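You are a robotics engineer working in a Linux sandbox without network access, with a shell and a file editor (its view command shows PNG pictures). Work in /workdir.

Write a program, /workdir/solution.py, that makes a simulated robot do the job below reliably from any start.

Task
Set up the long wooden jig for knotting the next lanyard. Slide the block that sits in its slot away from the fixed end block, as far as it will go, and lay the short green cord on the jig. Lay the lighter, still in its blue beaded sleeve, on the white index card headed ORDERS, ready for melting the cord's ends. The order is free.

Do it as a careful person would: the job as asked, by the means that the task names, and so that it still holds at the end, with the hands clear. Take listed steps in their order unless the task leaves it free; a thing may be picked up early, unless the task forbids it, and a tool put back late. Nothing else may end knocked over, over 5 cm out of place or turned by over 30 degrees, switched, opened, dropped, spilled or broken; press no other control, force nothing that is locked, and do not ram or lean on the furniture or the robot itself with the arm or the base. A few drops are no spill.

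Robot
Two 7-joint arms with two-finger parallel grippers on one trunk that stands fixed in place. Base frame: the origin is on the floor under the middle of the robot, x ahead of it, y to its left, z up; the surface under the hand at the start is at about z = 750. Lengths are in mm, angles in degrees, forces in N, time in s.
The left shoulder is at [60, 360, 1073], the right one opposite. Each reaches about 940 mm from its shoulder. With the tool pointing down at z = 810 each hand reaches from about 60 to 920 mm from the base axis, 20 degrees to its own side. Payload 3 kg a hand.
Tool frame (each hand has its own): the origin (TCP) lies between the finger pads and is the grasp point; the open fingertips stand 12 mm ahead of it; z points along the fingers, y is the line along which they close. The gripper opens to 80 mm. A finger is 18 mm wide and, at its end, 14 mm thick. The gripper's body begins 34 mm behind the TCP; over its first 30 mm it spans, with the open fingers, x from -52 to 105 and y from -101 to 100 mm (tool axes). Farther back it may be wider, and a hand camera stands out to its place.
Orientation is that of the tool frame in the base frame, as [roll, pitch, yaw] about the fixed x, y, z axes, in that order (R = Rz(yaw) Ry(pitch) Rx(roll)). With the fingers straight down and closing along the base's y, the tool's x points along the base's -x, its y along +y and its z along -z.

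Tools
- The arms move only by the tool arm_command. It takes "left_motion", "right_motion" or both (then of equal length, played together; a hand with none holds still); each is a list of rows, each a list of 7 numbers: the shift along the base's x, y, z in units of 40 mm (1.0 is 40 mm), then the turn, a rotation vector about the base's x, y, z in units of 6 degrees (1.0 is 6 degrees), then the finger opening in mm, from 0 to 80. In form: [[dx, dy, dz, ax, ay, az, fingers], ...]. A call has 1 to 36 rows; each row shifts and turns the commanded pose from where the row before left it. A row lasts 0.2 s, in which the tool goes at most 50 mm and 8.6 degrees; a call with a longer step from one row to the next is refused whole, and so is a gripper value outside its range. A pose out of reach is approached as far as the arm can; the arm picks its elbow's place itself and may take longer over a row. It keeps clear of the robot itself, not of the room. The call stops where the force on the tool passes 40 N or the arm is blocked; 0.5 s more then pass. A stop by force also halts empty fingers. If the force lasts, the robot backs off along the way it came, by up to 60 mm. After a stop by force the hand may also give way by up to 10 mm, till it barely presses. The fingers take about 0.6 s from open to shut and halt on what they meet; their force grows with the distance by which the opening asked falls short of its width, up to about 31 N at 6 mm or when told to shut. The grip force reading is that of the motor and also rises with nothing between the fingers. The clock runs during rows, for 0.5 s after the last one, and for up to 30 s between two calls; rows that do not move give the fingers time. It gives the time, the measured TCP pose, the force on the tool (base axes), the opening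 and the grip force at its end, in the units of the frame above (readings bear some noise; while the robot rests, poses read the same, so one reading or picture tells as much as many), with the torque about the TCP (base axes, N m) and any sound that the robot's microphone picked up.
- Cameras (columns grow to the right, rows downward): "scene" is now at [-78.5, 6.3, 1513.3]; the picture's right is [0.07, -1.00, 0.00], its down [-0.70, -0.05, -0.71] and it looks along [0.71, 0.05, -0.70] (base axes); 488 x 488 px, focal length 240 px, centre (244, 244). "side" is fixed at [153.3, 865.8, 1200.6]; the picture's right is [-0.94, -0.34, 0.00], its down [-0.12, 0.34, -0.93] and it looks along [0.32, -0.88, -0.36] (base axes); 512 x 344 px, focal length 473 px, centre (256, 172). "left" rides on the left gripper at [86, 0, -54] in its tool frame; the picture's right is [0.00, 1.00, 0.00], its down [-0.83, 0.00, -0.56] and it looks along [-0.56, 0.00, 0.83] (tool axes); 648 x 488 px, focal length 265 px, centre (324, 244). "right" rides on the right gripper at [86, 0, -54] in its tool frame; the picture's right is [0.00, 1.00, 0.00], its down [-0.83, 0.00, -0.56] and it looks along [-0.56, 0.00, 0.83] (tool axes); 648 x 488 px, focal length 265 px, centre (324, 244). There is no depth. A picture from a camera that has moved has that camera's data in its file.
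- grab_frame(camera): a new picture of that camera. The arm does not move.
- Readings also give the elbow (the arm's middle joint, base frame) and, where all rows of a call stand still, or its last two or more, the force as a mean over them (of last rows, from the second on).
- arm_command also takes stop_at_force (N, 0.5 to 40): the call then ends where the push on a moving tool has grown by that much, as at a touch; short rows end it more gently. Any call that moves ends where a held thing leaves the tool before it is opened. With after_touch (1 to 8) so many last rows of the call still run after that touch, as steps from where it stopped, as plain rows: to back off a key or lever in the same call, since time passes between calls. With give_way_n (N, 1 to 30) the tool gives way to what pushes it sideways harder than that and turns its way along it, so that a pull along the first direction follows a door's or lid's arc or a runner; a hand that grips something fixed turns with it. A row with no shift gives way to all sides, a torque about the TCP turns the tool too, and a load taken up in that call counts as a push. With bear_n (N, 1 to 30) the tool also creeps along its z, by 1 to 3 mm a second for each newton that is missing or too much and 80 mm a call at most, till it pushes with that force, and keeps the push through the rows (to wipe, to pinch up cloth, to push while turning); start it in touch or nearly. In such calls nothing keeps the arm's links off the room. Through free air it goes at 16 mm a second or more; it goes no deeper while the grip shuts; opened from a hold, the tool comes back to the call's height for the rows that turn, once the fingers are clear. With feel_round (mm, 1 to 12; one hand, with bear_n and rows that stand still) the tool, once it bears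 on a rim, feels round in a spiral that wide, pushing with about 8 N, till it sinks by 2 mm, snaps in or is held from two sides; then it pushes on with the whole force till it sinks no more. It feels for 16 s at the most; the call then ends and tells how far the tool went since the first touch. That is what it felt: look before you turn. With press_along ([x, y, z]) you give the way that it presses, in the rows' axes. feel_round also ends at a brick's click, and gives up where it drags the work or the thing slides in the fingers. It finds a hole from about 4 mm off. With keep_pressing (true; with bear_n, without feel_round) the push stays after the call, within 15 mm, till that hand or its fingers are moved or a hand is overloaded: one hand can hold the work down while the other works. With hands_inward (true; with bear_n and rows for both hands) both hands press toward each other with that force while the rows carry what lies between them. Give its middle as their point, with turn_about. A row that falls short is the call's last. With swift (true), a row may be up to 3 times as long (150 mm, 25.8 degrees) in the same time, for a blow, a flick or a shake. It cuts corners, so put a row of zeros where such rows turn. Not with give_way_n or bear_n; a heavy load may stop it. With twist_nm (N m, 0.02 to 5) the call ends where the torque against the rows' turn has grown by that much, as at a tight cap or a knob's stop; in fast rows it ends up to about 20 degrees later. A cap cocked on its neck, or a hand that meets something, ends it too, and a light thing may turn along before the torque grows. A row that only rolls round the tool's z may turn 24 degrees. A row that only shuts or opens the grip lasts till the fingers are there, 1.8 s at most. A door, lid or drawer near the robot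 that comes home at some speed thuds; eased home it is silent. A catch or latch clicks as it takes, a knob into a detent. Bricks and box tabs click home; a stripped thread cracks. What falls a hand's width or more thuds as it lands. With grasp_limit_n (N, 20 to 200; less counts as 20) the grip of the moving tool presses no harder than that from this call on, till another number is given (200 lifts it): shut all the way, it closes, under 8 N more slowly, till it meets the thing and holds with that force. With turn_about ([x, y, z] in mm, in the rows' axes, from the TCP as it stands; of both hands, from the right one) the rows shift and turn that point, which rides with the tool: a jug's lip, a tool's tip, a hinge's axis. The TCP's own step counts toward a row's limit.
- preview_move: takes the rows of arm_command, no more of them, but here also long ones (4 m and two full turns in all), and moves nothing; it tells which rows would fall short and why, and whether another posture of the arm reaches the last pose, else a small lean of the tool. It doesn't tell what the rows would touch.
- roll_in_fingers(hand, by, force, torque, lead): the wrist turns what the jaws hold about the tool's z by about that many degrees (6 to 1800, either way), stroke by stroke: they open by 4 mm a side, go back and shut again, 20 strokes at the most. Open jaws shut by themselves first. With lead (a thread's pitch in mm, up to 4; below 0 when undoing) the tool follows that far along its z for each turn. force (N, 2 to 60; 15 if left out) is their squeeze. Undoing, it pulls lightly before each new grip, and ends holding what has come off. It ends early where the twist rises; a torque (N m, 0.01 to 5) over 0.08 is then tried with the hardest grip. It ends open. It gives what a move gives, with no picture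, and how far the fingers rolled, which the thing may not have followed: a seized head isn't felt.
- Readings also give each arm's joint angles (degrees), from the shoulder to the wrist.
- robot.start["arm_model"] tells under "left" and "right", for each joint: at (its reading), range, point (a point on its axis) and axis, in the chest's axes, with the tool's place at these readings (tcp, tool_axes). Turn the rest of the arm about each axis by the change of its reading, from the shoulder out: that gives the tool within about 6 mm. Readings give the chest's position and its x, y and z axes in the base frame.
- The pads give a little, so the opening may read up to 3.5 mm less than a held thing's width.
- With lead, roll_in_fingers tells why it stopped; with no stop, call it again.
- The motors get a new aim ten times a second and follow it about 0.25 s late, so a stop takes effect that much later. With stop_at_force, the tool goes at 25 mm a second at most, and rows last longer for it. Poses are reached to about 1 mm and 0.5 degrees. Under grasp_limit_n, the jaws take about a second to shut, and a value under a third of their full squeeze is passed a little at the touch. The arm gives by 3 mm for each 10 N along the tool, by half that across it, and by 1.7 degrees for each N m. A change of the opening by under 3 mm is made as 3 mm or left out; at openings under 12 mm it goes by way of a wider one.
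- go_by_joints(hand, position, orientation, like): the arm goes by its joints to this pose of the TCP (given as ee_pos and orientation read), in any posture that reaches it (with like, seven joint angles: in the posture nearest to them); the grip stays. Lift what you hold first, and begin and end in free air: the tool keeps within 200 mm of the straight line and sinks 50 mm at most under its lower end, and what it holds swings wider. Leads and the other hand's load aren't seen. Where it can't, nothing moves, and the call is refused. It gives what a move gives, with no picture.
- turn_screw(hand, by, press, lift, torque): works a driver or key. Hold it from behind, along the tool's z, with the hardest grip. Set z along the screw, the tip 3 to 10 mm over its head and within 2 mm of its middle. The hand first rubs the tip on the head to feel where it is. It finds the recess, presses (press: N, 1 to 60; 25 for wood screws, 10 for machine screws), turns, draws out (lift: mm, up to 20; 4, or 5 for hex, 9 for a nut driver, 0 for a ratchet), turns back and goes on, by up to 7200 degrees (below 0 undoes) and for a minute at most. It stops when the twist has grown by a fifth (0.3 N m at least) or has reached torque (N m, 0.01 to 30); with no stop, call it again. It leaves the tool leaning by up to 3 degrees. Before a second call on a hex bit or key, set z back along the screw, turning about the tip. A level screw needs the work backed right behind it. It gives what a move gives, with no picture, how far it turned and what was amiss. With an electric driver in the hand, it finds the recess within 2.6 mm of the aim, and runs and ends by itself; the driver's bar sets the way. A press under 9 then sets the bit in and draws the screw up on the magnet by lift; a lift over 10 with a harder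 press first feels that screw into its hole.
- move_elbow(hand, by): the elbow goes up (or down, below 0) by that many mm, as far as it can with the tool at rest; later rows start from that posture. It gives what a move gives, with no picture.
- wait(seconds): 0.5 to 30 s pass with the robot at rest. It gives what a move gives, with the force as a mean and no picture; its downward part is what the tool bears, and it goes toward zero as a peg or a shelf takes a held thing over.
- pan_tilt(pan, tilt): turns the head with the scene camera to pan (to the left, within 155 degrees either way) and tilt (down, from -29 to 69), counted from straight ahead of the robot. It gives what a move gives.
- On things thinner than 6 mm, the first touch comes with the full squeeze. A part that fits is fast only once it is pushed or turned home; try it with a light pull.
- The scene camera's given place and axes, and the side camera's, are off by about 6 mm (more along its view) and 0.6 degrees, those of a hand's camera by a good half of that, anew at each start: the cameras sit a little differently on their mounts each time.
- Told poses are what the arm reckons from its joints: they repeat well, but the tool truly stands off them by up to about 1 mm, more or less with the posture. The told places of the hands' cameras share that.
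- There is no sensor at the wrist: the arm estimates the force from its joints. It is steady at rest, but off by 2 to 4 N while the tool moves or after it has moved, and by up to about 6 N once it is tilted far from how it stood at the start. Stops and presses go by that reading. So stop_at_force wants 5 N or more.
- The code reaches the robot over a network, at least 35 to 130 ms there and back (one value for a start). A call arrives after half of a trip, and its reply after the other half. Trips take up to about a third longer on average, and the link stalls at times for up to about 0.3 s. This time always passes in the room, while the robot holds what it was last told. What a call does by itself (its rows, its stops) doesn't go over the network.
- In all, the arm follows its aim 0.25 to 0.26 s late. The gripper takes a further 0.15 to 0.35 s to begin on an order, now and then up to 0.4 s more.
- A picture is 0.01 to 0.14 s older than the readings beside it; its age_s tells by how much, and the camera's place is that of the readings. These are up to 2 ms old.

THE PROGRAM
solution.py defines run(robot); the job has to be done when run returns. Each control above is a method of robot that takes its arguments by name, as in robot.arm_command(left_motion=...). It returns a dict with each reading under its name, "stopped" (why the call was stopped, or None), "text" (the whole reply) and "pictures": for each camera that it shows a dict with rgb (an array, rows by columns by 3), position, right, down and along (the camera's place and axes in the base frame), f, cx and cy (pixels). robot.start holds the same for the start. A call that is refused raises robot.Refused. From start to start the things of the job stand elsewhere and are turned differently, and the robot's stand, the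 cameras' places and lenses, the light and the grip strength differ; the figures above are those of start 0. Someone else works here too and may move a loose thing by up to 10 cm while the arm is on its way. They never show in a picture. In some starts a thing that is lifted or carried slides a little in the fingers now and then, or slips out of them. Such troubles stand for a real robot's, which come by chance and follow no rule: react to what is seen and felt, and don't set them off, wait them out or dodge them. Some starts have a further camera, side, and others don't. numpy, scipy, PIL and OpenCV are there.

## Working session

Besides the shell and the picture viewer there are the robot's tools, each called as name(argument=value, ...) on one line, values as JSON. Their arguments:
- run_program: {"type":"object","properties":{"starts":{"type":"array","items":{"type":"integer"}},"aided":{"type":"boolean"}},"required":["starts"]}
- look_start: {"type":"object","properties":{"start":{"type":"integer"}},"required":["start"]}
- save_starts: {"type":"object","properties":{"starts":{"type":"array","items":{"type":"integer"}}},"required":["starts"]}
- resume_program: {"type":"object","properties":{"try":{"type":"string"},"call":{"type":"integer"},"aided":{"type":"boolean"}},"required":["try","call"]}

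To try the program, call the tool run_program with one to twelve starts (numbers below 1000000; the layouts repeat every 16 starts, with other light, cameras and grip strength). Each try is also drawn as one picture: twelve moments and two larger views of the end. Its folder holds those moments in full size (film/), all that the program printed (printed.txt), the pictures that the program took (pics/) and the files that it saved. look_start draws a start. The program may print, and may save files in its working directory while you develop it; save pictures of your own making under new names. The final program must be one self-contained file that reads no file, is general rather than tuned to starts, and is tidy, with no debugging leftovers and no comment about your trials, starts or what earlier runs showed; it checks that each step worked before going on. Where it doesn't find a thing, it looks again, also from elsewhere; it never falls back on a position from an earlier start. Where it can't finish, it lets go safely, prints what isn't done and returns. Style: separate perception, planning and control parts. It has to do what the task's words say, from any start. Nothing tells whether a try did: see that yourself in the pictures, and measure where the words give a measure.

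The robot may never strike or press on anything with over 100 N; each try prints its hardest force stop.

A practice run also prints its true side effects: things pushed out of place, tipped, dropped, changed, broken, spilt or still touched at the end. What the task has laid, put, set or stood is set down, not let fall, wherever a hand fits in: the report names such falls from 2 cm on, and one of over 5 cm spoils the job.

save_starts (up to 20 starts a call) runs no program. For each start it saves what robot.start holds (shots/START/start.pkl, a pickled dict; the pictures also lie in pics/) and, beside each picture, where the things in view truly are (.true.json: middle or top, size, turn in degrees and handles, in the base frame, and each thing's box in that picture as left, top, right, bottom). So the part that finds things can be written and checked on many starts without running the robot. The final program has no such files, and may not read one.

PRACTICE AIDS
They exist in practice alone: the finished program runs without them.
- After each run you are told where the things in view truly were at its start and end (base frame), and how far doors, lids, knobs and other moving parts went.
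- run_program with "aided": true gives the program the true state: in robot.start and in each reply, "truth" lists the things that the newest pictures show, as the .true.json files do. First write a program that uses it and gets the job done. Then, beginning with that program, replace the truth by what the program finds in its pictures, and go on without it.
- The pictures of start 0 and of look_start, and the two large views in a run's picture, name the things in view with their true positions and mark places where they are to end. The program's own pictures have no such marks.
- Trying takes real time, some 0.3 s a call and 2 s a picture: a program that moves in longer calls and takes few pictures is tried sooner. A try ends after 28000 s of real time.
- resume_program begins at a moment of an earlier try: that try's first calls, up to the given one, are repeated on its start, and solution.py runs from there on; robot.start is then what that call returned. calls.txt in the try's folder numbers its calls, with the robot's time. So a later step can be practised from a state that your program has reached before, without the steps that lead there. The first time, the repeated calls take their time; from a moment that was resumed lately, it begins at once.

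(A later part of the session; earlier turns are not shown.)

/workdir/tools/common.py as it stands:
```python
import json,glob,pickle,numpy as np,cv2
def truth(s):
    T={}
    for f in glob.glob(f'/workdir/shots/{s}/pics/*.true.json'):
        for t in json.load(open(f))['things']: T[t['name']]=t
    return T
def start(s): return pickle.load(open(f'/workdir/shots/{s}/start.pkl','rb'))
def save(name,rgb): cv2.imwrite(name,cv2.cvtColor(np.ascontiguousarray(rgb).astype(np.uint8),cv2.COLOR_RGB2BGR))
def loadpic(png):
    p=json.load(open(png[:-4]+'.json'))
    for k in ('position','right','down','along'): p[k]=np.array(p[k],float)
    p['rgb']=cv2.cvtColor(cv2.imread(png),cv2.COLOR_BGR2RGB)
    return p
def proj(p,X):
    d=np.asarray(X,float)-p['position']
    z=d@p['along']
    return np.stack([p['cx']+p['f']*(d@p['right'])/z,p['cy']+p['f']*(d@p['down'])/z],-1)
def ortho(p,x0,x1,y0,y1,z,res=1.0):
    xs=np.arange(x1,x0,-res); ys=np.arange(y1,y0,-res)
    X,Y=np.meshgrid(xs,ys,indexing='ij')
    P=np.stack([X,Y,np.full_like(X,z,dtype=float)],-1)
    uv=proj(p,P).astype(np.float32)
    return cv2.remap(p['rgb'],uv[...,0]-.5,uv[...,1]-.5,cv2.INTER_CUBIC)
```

View /tmp/a.png

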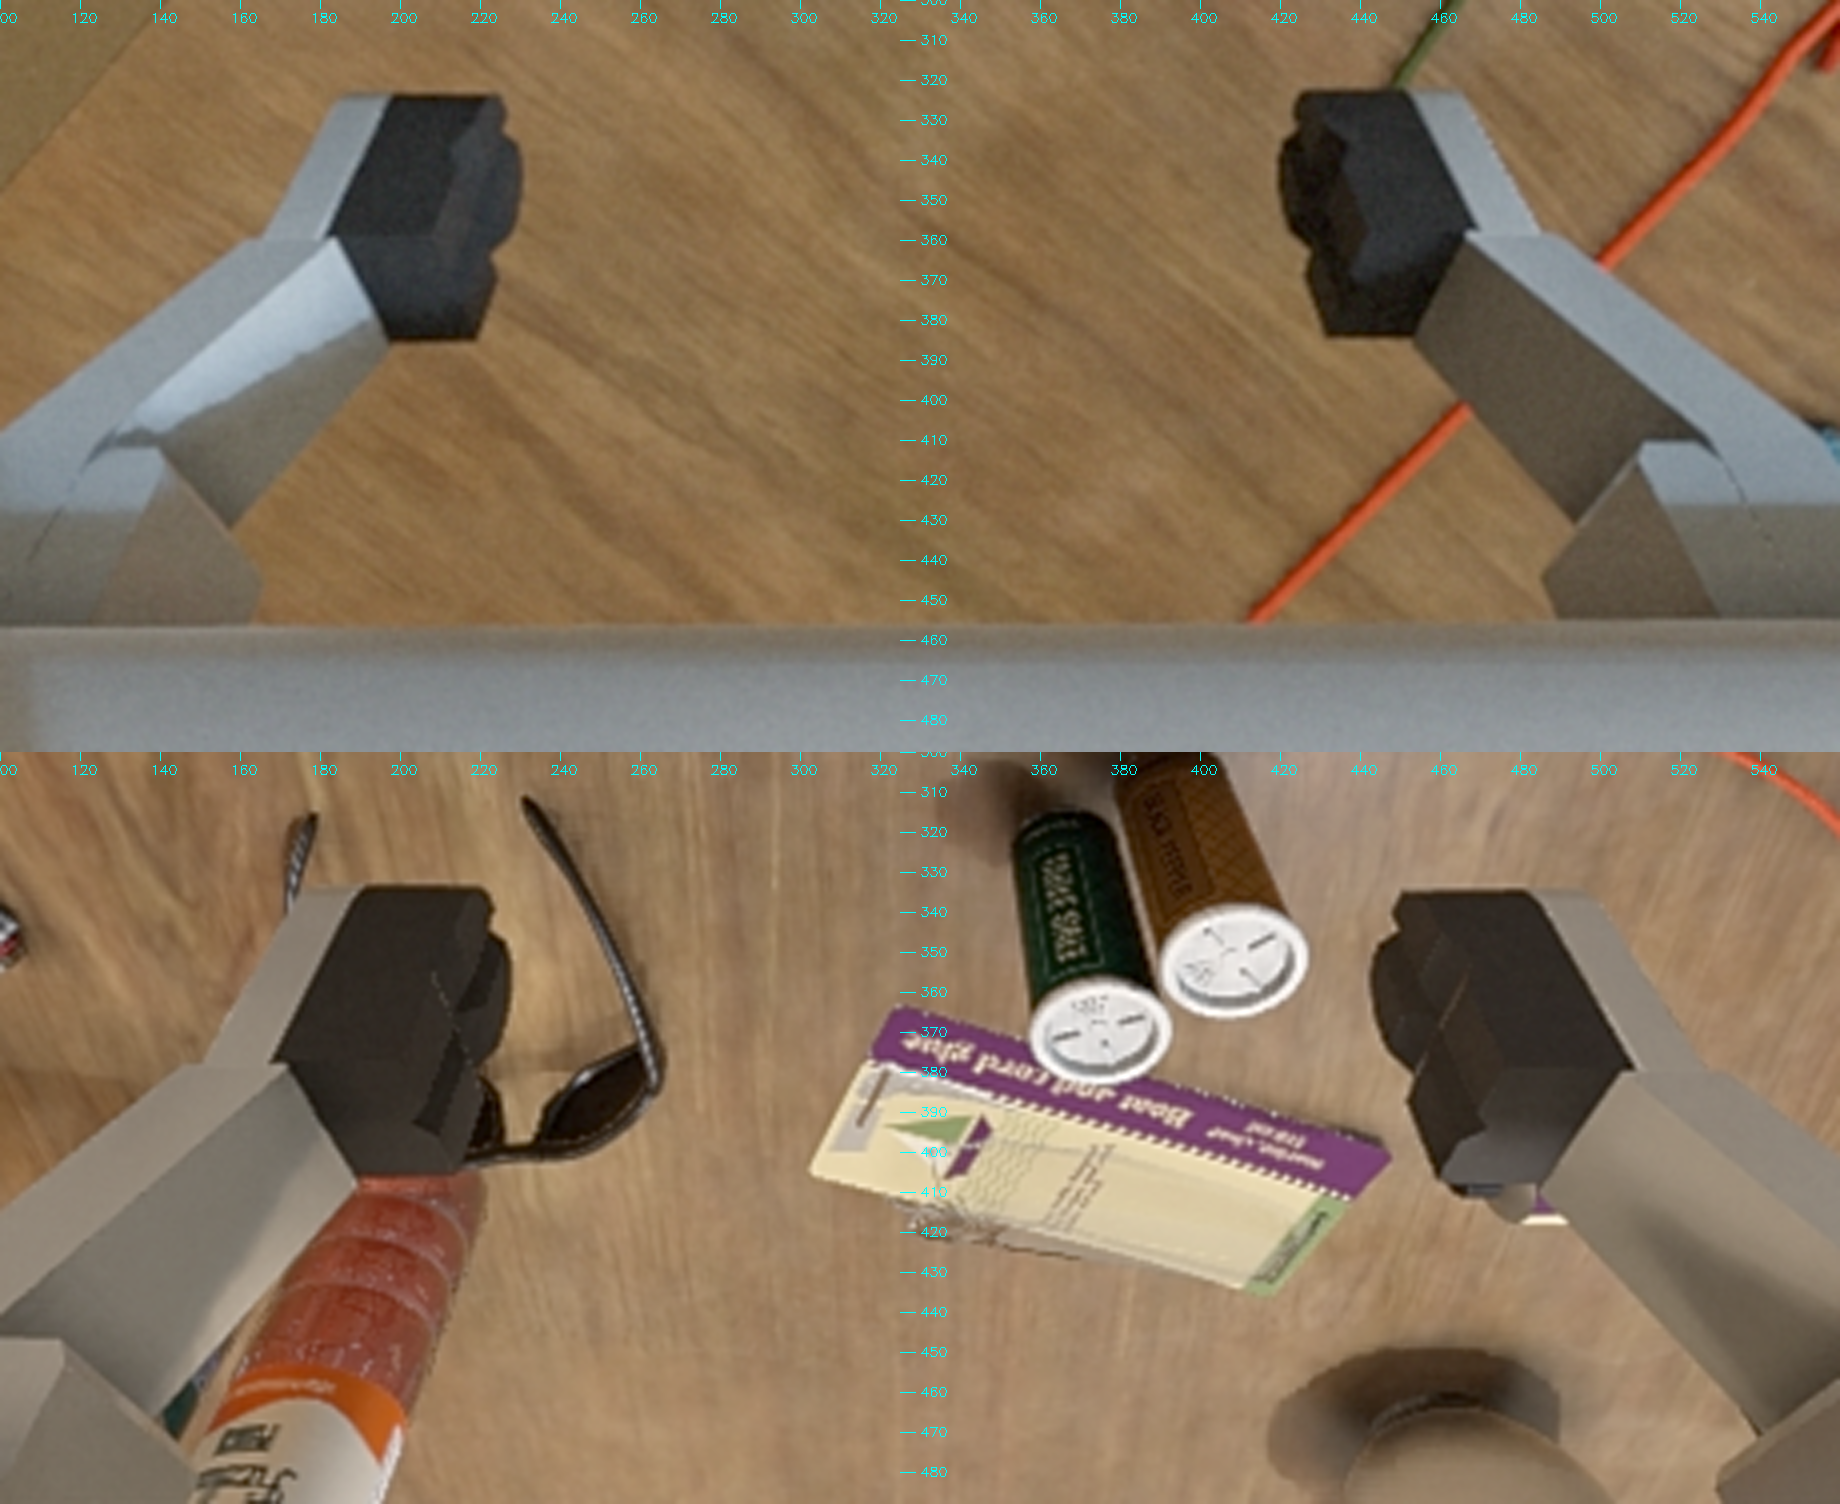

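```bash
cd /workdir/tools; cat > fingerfit.py <<'E'
# bundle: finger outline + camera mount errors
from common import *
from scipy.spatial.transform import Rotation as Rot
from scipy.optimize import least_squares
import scipy.ndimage as ndi
data=[]
for s in list(range(16))+list(range(32,52)):
    d=start(s)
    for h in('left','right'): data.append((f'{s}{h}',d['pictures'][h],d[h+'_ee_pos'],d[h+'_orientation'],d[h+'_grip_width']))
cams=[]
for n,p,pos,ori,w in data:
    R=Rot.from_euler('xyz',ori,degrees=True).as_matrix()
    cams.append(np.r_[(p['position']-pos)@R,p['along']@R,p['right']@R])
print(np.mean(cams,0).round(4),np.std(cams,0).round(4))
C=np.mean(cams,0)[:3]; AL=np.array([-0.5635,0,0.8261]); A=np.array([[0,1,0],[-0.8261,0,-0.5635],AL])
def grads(p,sig):
    L=np.log(p['rgb'].astype(np.float32)+8); F=np.dstack([L.mean(2),1.5*(L[...,2]-L[...,0])]).astype(np.float32)
    F=cv2.GaussianBlur(F,(0,0),sig); gy,gx=np.gradient(F,axis=(0,1)); return np.dstack([gx,gy])
def samp(G,uv,n):
    sh=uv.shape[:-1]; q=(uv.reshape(-1,uv.shape[-2],2)-.5).astype(np.float32)
    g=cv2.remap(G,q,None,cv2.INTER_LINEAR).reshape(*sh,4)
    return np.hypot(g[...,0]*n[...,0]+g[...,2]*n[...,1],g[...,1]*n[...,0]+g[...,3]*n[...,1])
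def pr(X,m):
    c=(X-C)@A.T-m[:3]; c=c+np.cross(c,np.radians(m[3:]))
    return np.array([324,244])+264.9*c[...,:2]/c[...,2:]
def back(u,v,x,m):
    r=np.array([(u-324)/264.9,(v-244)/264.9,1])@A; o=C+m[:3]@A; t=(x-o[0])/r[0]; X=o+t*r; X[1]-=40; return X
m1=np.array([0,-3,-10,0,0,0.])
px=[((426,322.8),(465,322.8),9),((453,323),(469.5,357.5),9),((466,323),(485,358),9),((432,384),(453,384),-9),((490,358.5),(556,409),9),((453.5,385),(494,429),-9),((426,366),(431.5,383),-9),((470,358.5),(527,410),9)]
S=np.array([[back(*a,x,m1),back(*b,x,m1)] for a,b,x in px]); print(S.round(1))
T=np.linspace(.12,.88,8)
def pts(S,w):
    P=S[:,0,None]+(S[:,1]-S[:,0])[:,None]*T[:,None]; D=np.broadcast_to((S[:,1]-S[:,0])[:,None],P.shape)
    P=P.reshape(-1,3)+[0,w/2,0]; D=D.reshape(-1,3)
    return np.r_[P,P*[1,-1,1]],np.r_[D,D*[1,-1,1]]
def normals(P,D,m):
    t=pr(P+.01*D,m)-pr(P,m); t/=np.linalg.norm(t,axis=-1,keepdims=True); return np.stack([-t[...,1],t[...,0]],-1)
def meas(G,P,D,m,r):
    uv=pr(P,m); n=normals(P,D,m); o=np.arange(-r,r+.1,.25)
    e=samp(G,uv[:,None]+o[:,None]*n[:,None],n[:,None])*np.exp(-.5*(o/r)**2*.5); k=e.argmax(1)
    return uv+o[k,None]*n,n,np.tanh(e.max(1)/.1)*((k>0)&(k<len(o)-1))
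M=[];Gs=[]
for n,p,pos,ori,w in data:
    G=grads(p,2.); P,D=pts(S,w); nn=normals(P,D,np.zeros(6))
    g=np.stack(np.meshgrid(np.arange(-9,9.1,1),np.arange(-9,9.1,1),np.arange(-18,18.1,2)),-1).reshape(-1,3)
    c=((P-C)@A.T)[None]-g[:,None]; uv=np.array([324,244])+264.9*c[...,:2]/c[...,2:]
    sc=np.tanh(samp(G,uv,nn[None])/.08).mean(1); M.append(np.r_[g[sc.argmax()],0,0,0]); Gs.append(grads(p,1.).astype(np.float16))
M=np.array(M)
for it,r in enumerate((6,4,3,3,2,2,2)):
    O=[]
    for i,(n,p,pos,ori,w) in enumerate(data):
        P,D=pts(S,w); q,nn,wt=meas(Gs[i].astype(np.float32),P,D,M[i],r); O.append((q,nn,wt))
        f=lambda m:np.r_[wt*((pr(P,m)-q)*nn).sum(1),m[3:]/.35]
        M[i]=least_squares(f,M[i],loss='soft_l1',f_scale=.5).x
    if it<6: M-=M.mean(0)
    def F(x):
        S2=S.copy(); S2[:,:,1:]+=x.reshape(-1,2,2)
        return np.r_[np.concatenate([wt*((pr(pts(S2,d[4])[0],m)-q)*nn).sum(1) for d,m,(q,nn,wt) in zip(data,M,O)]),x*2]
    if it<6:
        sol=least_squares(F,np.zeros(len(S)*4),loss='soft_l1',f_scale=.5); S[:,:,1:]+=sol.x.reshape(-1,2,2)
    res=F(np.zeros(len(S)*4))[:-len(S)*4]
    print(it,np.median(abs(res)).round(3),M.mean(0).round(2),M.std(0).round(2),abs(M).max(0).round(1))
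print(S.round(1).tolist()); print(np.median(abs(res.reshape(len(data),2,len(S),-1)),axis=(0,1,3)).round(2))
print(np.sort(np.median(abs(res.reshape(len(data),-1)),axis=1))[-8:].round(2))
E
python3 fingerfit.py
```

```text
[ 8.67627e+01 -1.50500e-01 -5.27284e+01 -5.62200e-01 -1.00000e-04
  8.27000e-01  0.00000e+00  1.00000e+00  1.00000e-04] [6.553e-01 6.656e-01 4.800e-01 7.000e-04 1.000e-03 5.000e-04 9.000e-04
 0.000e+00 1.000e-03]
[[[  9.    0.7  10.6]
  [  9.   16.3  10.6]]

 [[  9.   11.5  10.5]
  [  9.   11.3  -4.6]]

 [[  9.   16.7  10.5]
  [  9.   16.6  -4.8]]

 [[ -9.    2.2  -4.4]
  [ -9.   10.4  -4.4]]

 [[  9.   18.3  -5. ]
  [  9.   29.6 -21.5]]

 [[ -9.   10.5  -4.8]
  [ -9.   18.3 -19.9]]

 [[ -9.    2.2   3. ]
  [ -9.    2.1  -4. ]]

 [[  9.   11.3  -5. ]
  [  9.   20.7 -21.7]]]
0 0.484 [-0. -0. -0.  0.  0.  0.] [2.1  1.98 3.9  0.29 0.13 0.18] [ 6.   5.5 11.3  1.   0.5  0.7]
1 0.37 [-0. -0. -0.  0. -0. -0.] [2.02 1.82 3.8  0.31 0.16 0.2 ] [ 5.7  5.5 10.8  0.9  0.5  0.7]
2 0.355 [ 0. -0. -0. -0. -0. -0.] [2.07 1.89 3.79 0.25 0.17 0.22] [ 5.6  5.6 10.7  0.6  0.6  0.7]
3 0.367 [-0.  0.  0. -0.  0. -0.] [2.03 1.9  3.79 0.24 0.14 0.21] [ 5.5  5.6 10.5  0.7  0.4  0.7]
4 0.292 [ 0. -0.  0. -0.  0. -0.] [2.01 1.9  3.78 0.23 0.12 0.2 ] [ 5.6  5.6 10.5  0.6  0.4  0.7]
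5 0.277 [ 0.  0.  0.  0.  0. -0.] [2.   1.91 3.78 0.23 0.12 0.19] [ 5.6  5.6 10.5  0.6  0.4  0.7]
6 0.167 [ 0.07  0.07 -0.05  0.05  0.01 -0.05] [2.01 1.91 3.77 0.23 0.12 0.19] [ 5.7  5.5 10.4  0.7  0.4  0.7]
[[[9.0, 0.7, 10.2], [9.0, 16.3, 10.3]], [[9.0, 9.6, 12.7], [9.0, 8.9, 10.4]], [[9.0, 14.4, 11.3], [9.0, 14.9, -0.1]], [[-9.0, 2.2, -4.6], [-9.0, 10.4, -4.6]], [[9.0, 16.0, -4.9], [9.0, 27.1, -21.4]], [[-9.0, 8.0, -4.8], [-9.0, 15.8, -19.9]], [[-9.0, 0.6, 3.3], [-9.0, 0.4, -3.8]], [[9.0, 8.1, -5.0], [9.0, 19.1, -21.6]]]
[0.34 0.21 0.27 0.16 0.15 0.15 0.33 0.1 ]
[0.23 0.25 0.25 0.25 0.27 0.29 0.34 0.35]
```

```bash
cd /workdir/tools; python3 - <<'E'
s=open('fingerfit.py').read()
s=s.replace("T=np.linspace(.12,.88,8)","""T=np.linspace(.12,.88,8)
S=np.array([[[9,.7,10.2],[9,14,10.2]],[[9,9,10.2],[9,9,-4.6]],[[9,14.4,10.2],[9,14.8,-4.6]],[[-9,.5,-4.6],[-9,8,-4.6]],[[9,16,-4.9],[9,27.1,-21.4]],[[-9,8,-4.8],[-9,15.8,-19.9]],[[-9,.5,3],[-9,.4,-4]],[[9,8.1,-5],[9,19.1,-21.6]]])
FREE=np.array([[0,1],[1,0],[1,0],[0,1],[1,0],[1,0],[1,0],[1,0]])[:,None,:]""")
s=s.replace("S2[:,:,1:]+=x.reshape(-1,2,2)","S2[:,:,1:]+=x.reshape(-1,2,2)*FREE").replace("S[:,:,1:]+=sol.x.reshape(-1,2,2)","S[:,:,1:]+=sol.x.reshape(-1,2,2)*FREE")
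s+='''
ims=[]
for i in (3,20,45):
    n,p,pos,ori,w=data[i]; im=cv2.resize(p['rgb'][300:440,110:540],None,fx=3,fy=3,interpolation=cv2.INTER_CUBIC)
    for q in pr(pts(S,w)[0],M[i]): cv2.circle(im,(int((q[0]-110)*3),int((q[1]-300)*3)),1,(0,255,0),-1)
    ims.append(im)
save('/tmp/a.png',np.vstack(ims))
'''
open('fingerfit.py','w').write(s)
E
python3 fingerfit.py | tail -5
```

```text
5 0.304 [ 0. -0. -0. -0.  0.  0.] [2.01 1.9  3.79 0.23 0.11 0.2 ] [ 5.7  5.4 10.9  0.9  0.4  0.7]
6 0.201 [ 0.17  0.1  -0.08  0.06  0.   -0.01] [2.01 1.9  3.79 0.23 0.12 0.2 ] [ 5.8  5.3 10.8  0.9  0.5  0.7]
[[[9.0, 0.7, 10.1], [9.0, 14.0, 10.4]], [[9.0, 9.5, 10.2], [9.0, 9.6, -4.6]], [[9.0, 14.6, 10.2], [9.0, 14.8, -4.6]], [[-9.0, 0.5, -4.5], [-9.0, 8.0, -4.7]], [[9.0, 15.9, -4.9], [9.0, 27.1, -21.4]], [[-9.0, 8.0, -4.8], [-9.0, 15.8, -19.9]], [[-9.0, 0.5, 3.0], [-9.0, 0.5, -4.0]], [[9.0, 8.1, -5.0], [9.0, 19.1, -21.6]]]
[0.26 0.23 0.21 0.2  0.16 0.17 0.25 0.12]
[0.24 0.24 0.24 0.25 0.26 0.27 0.27 0.29]
```

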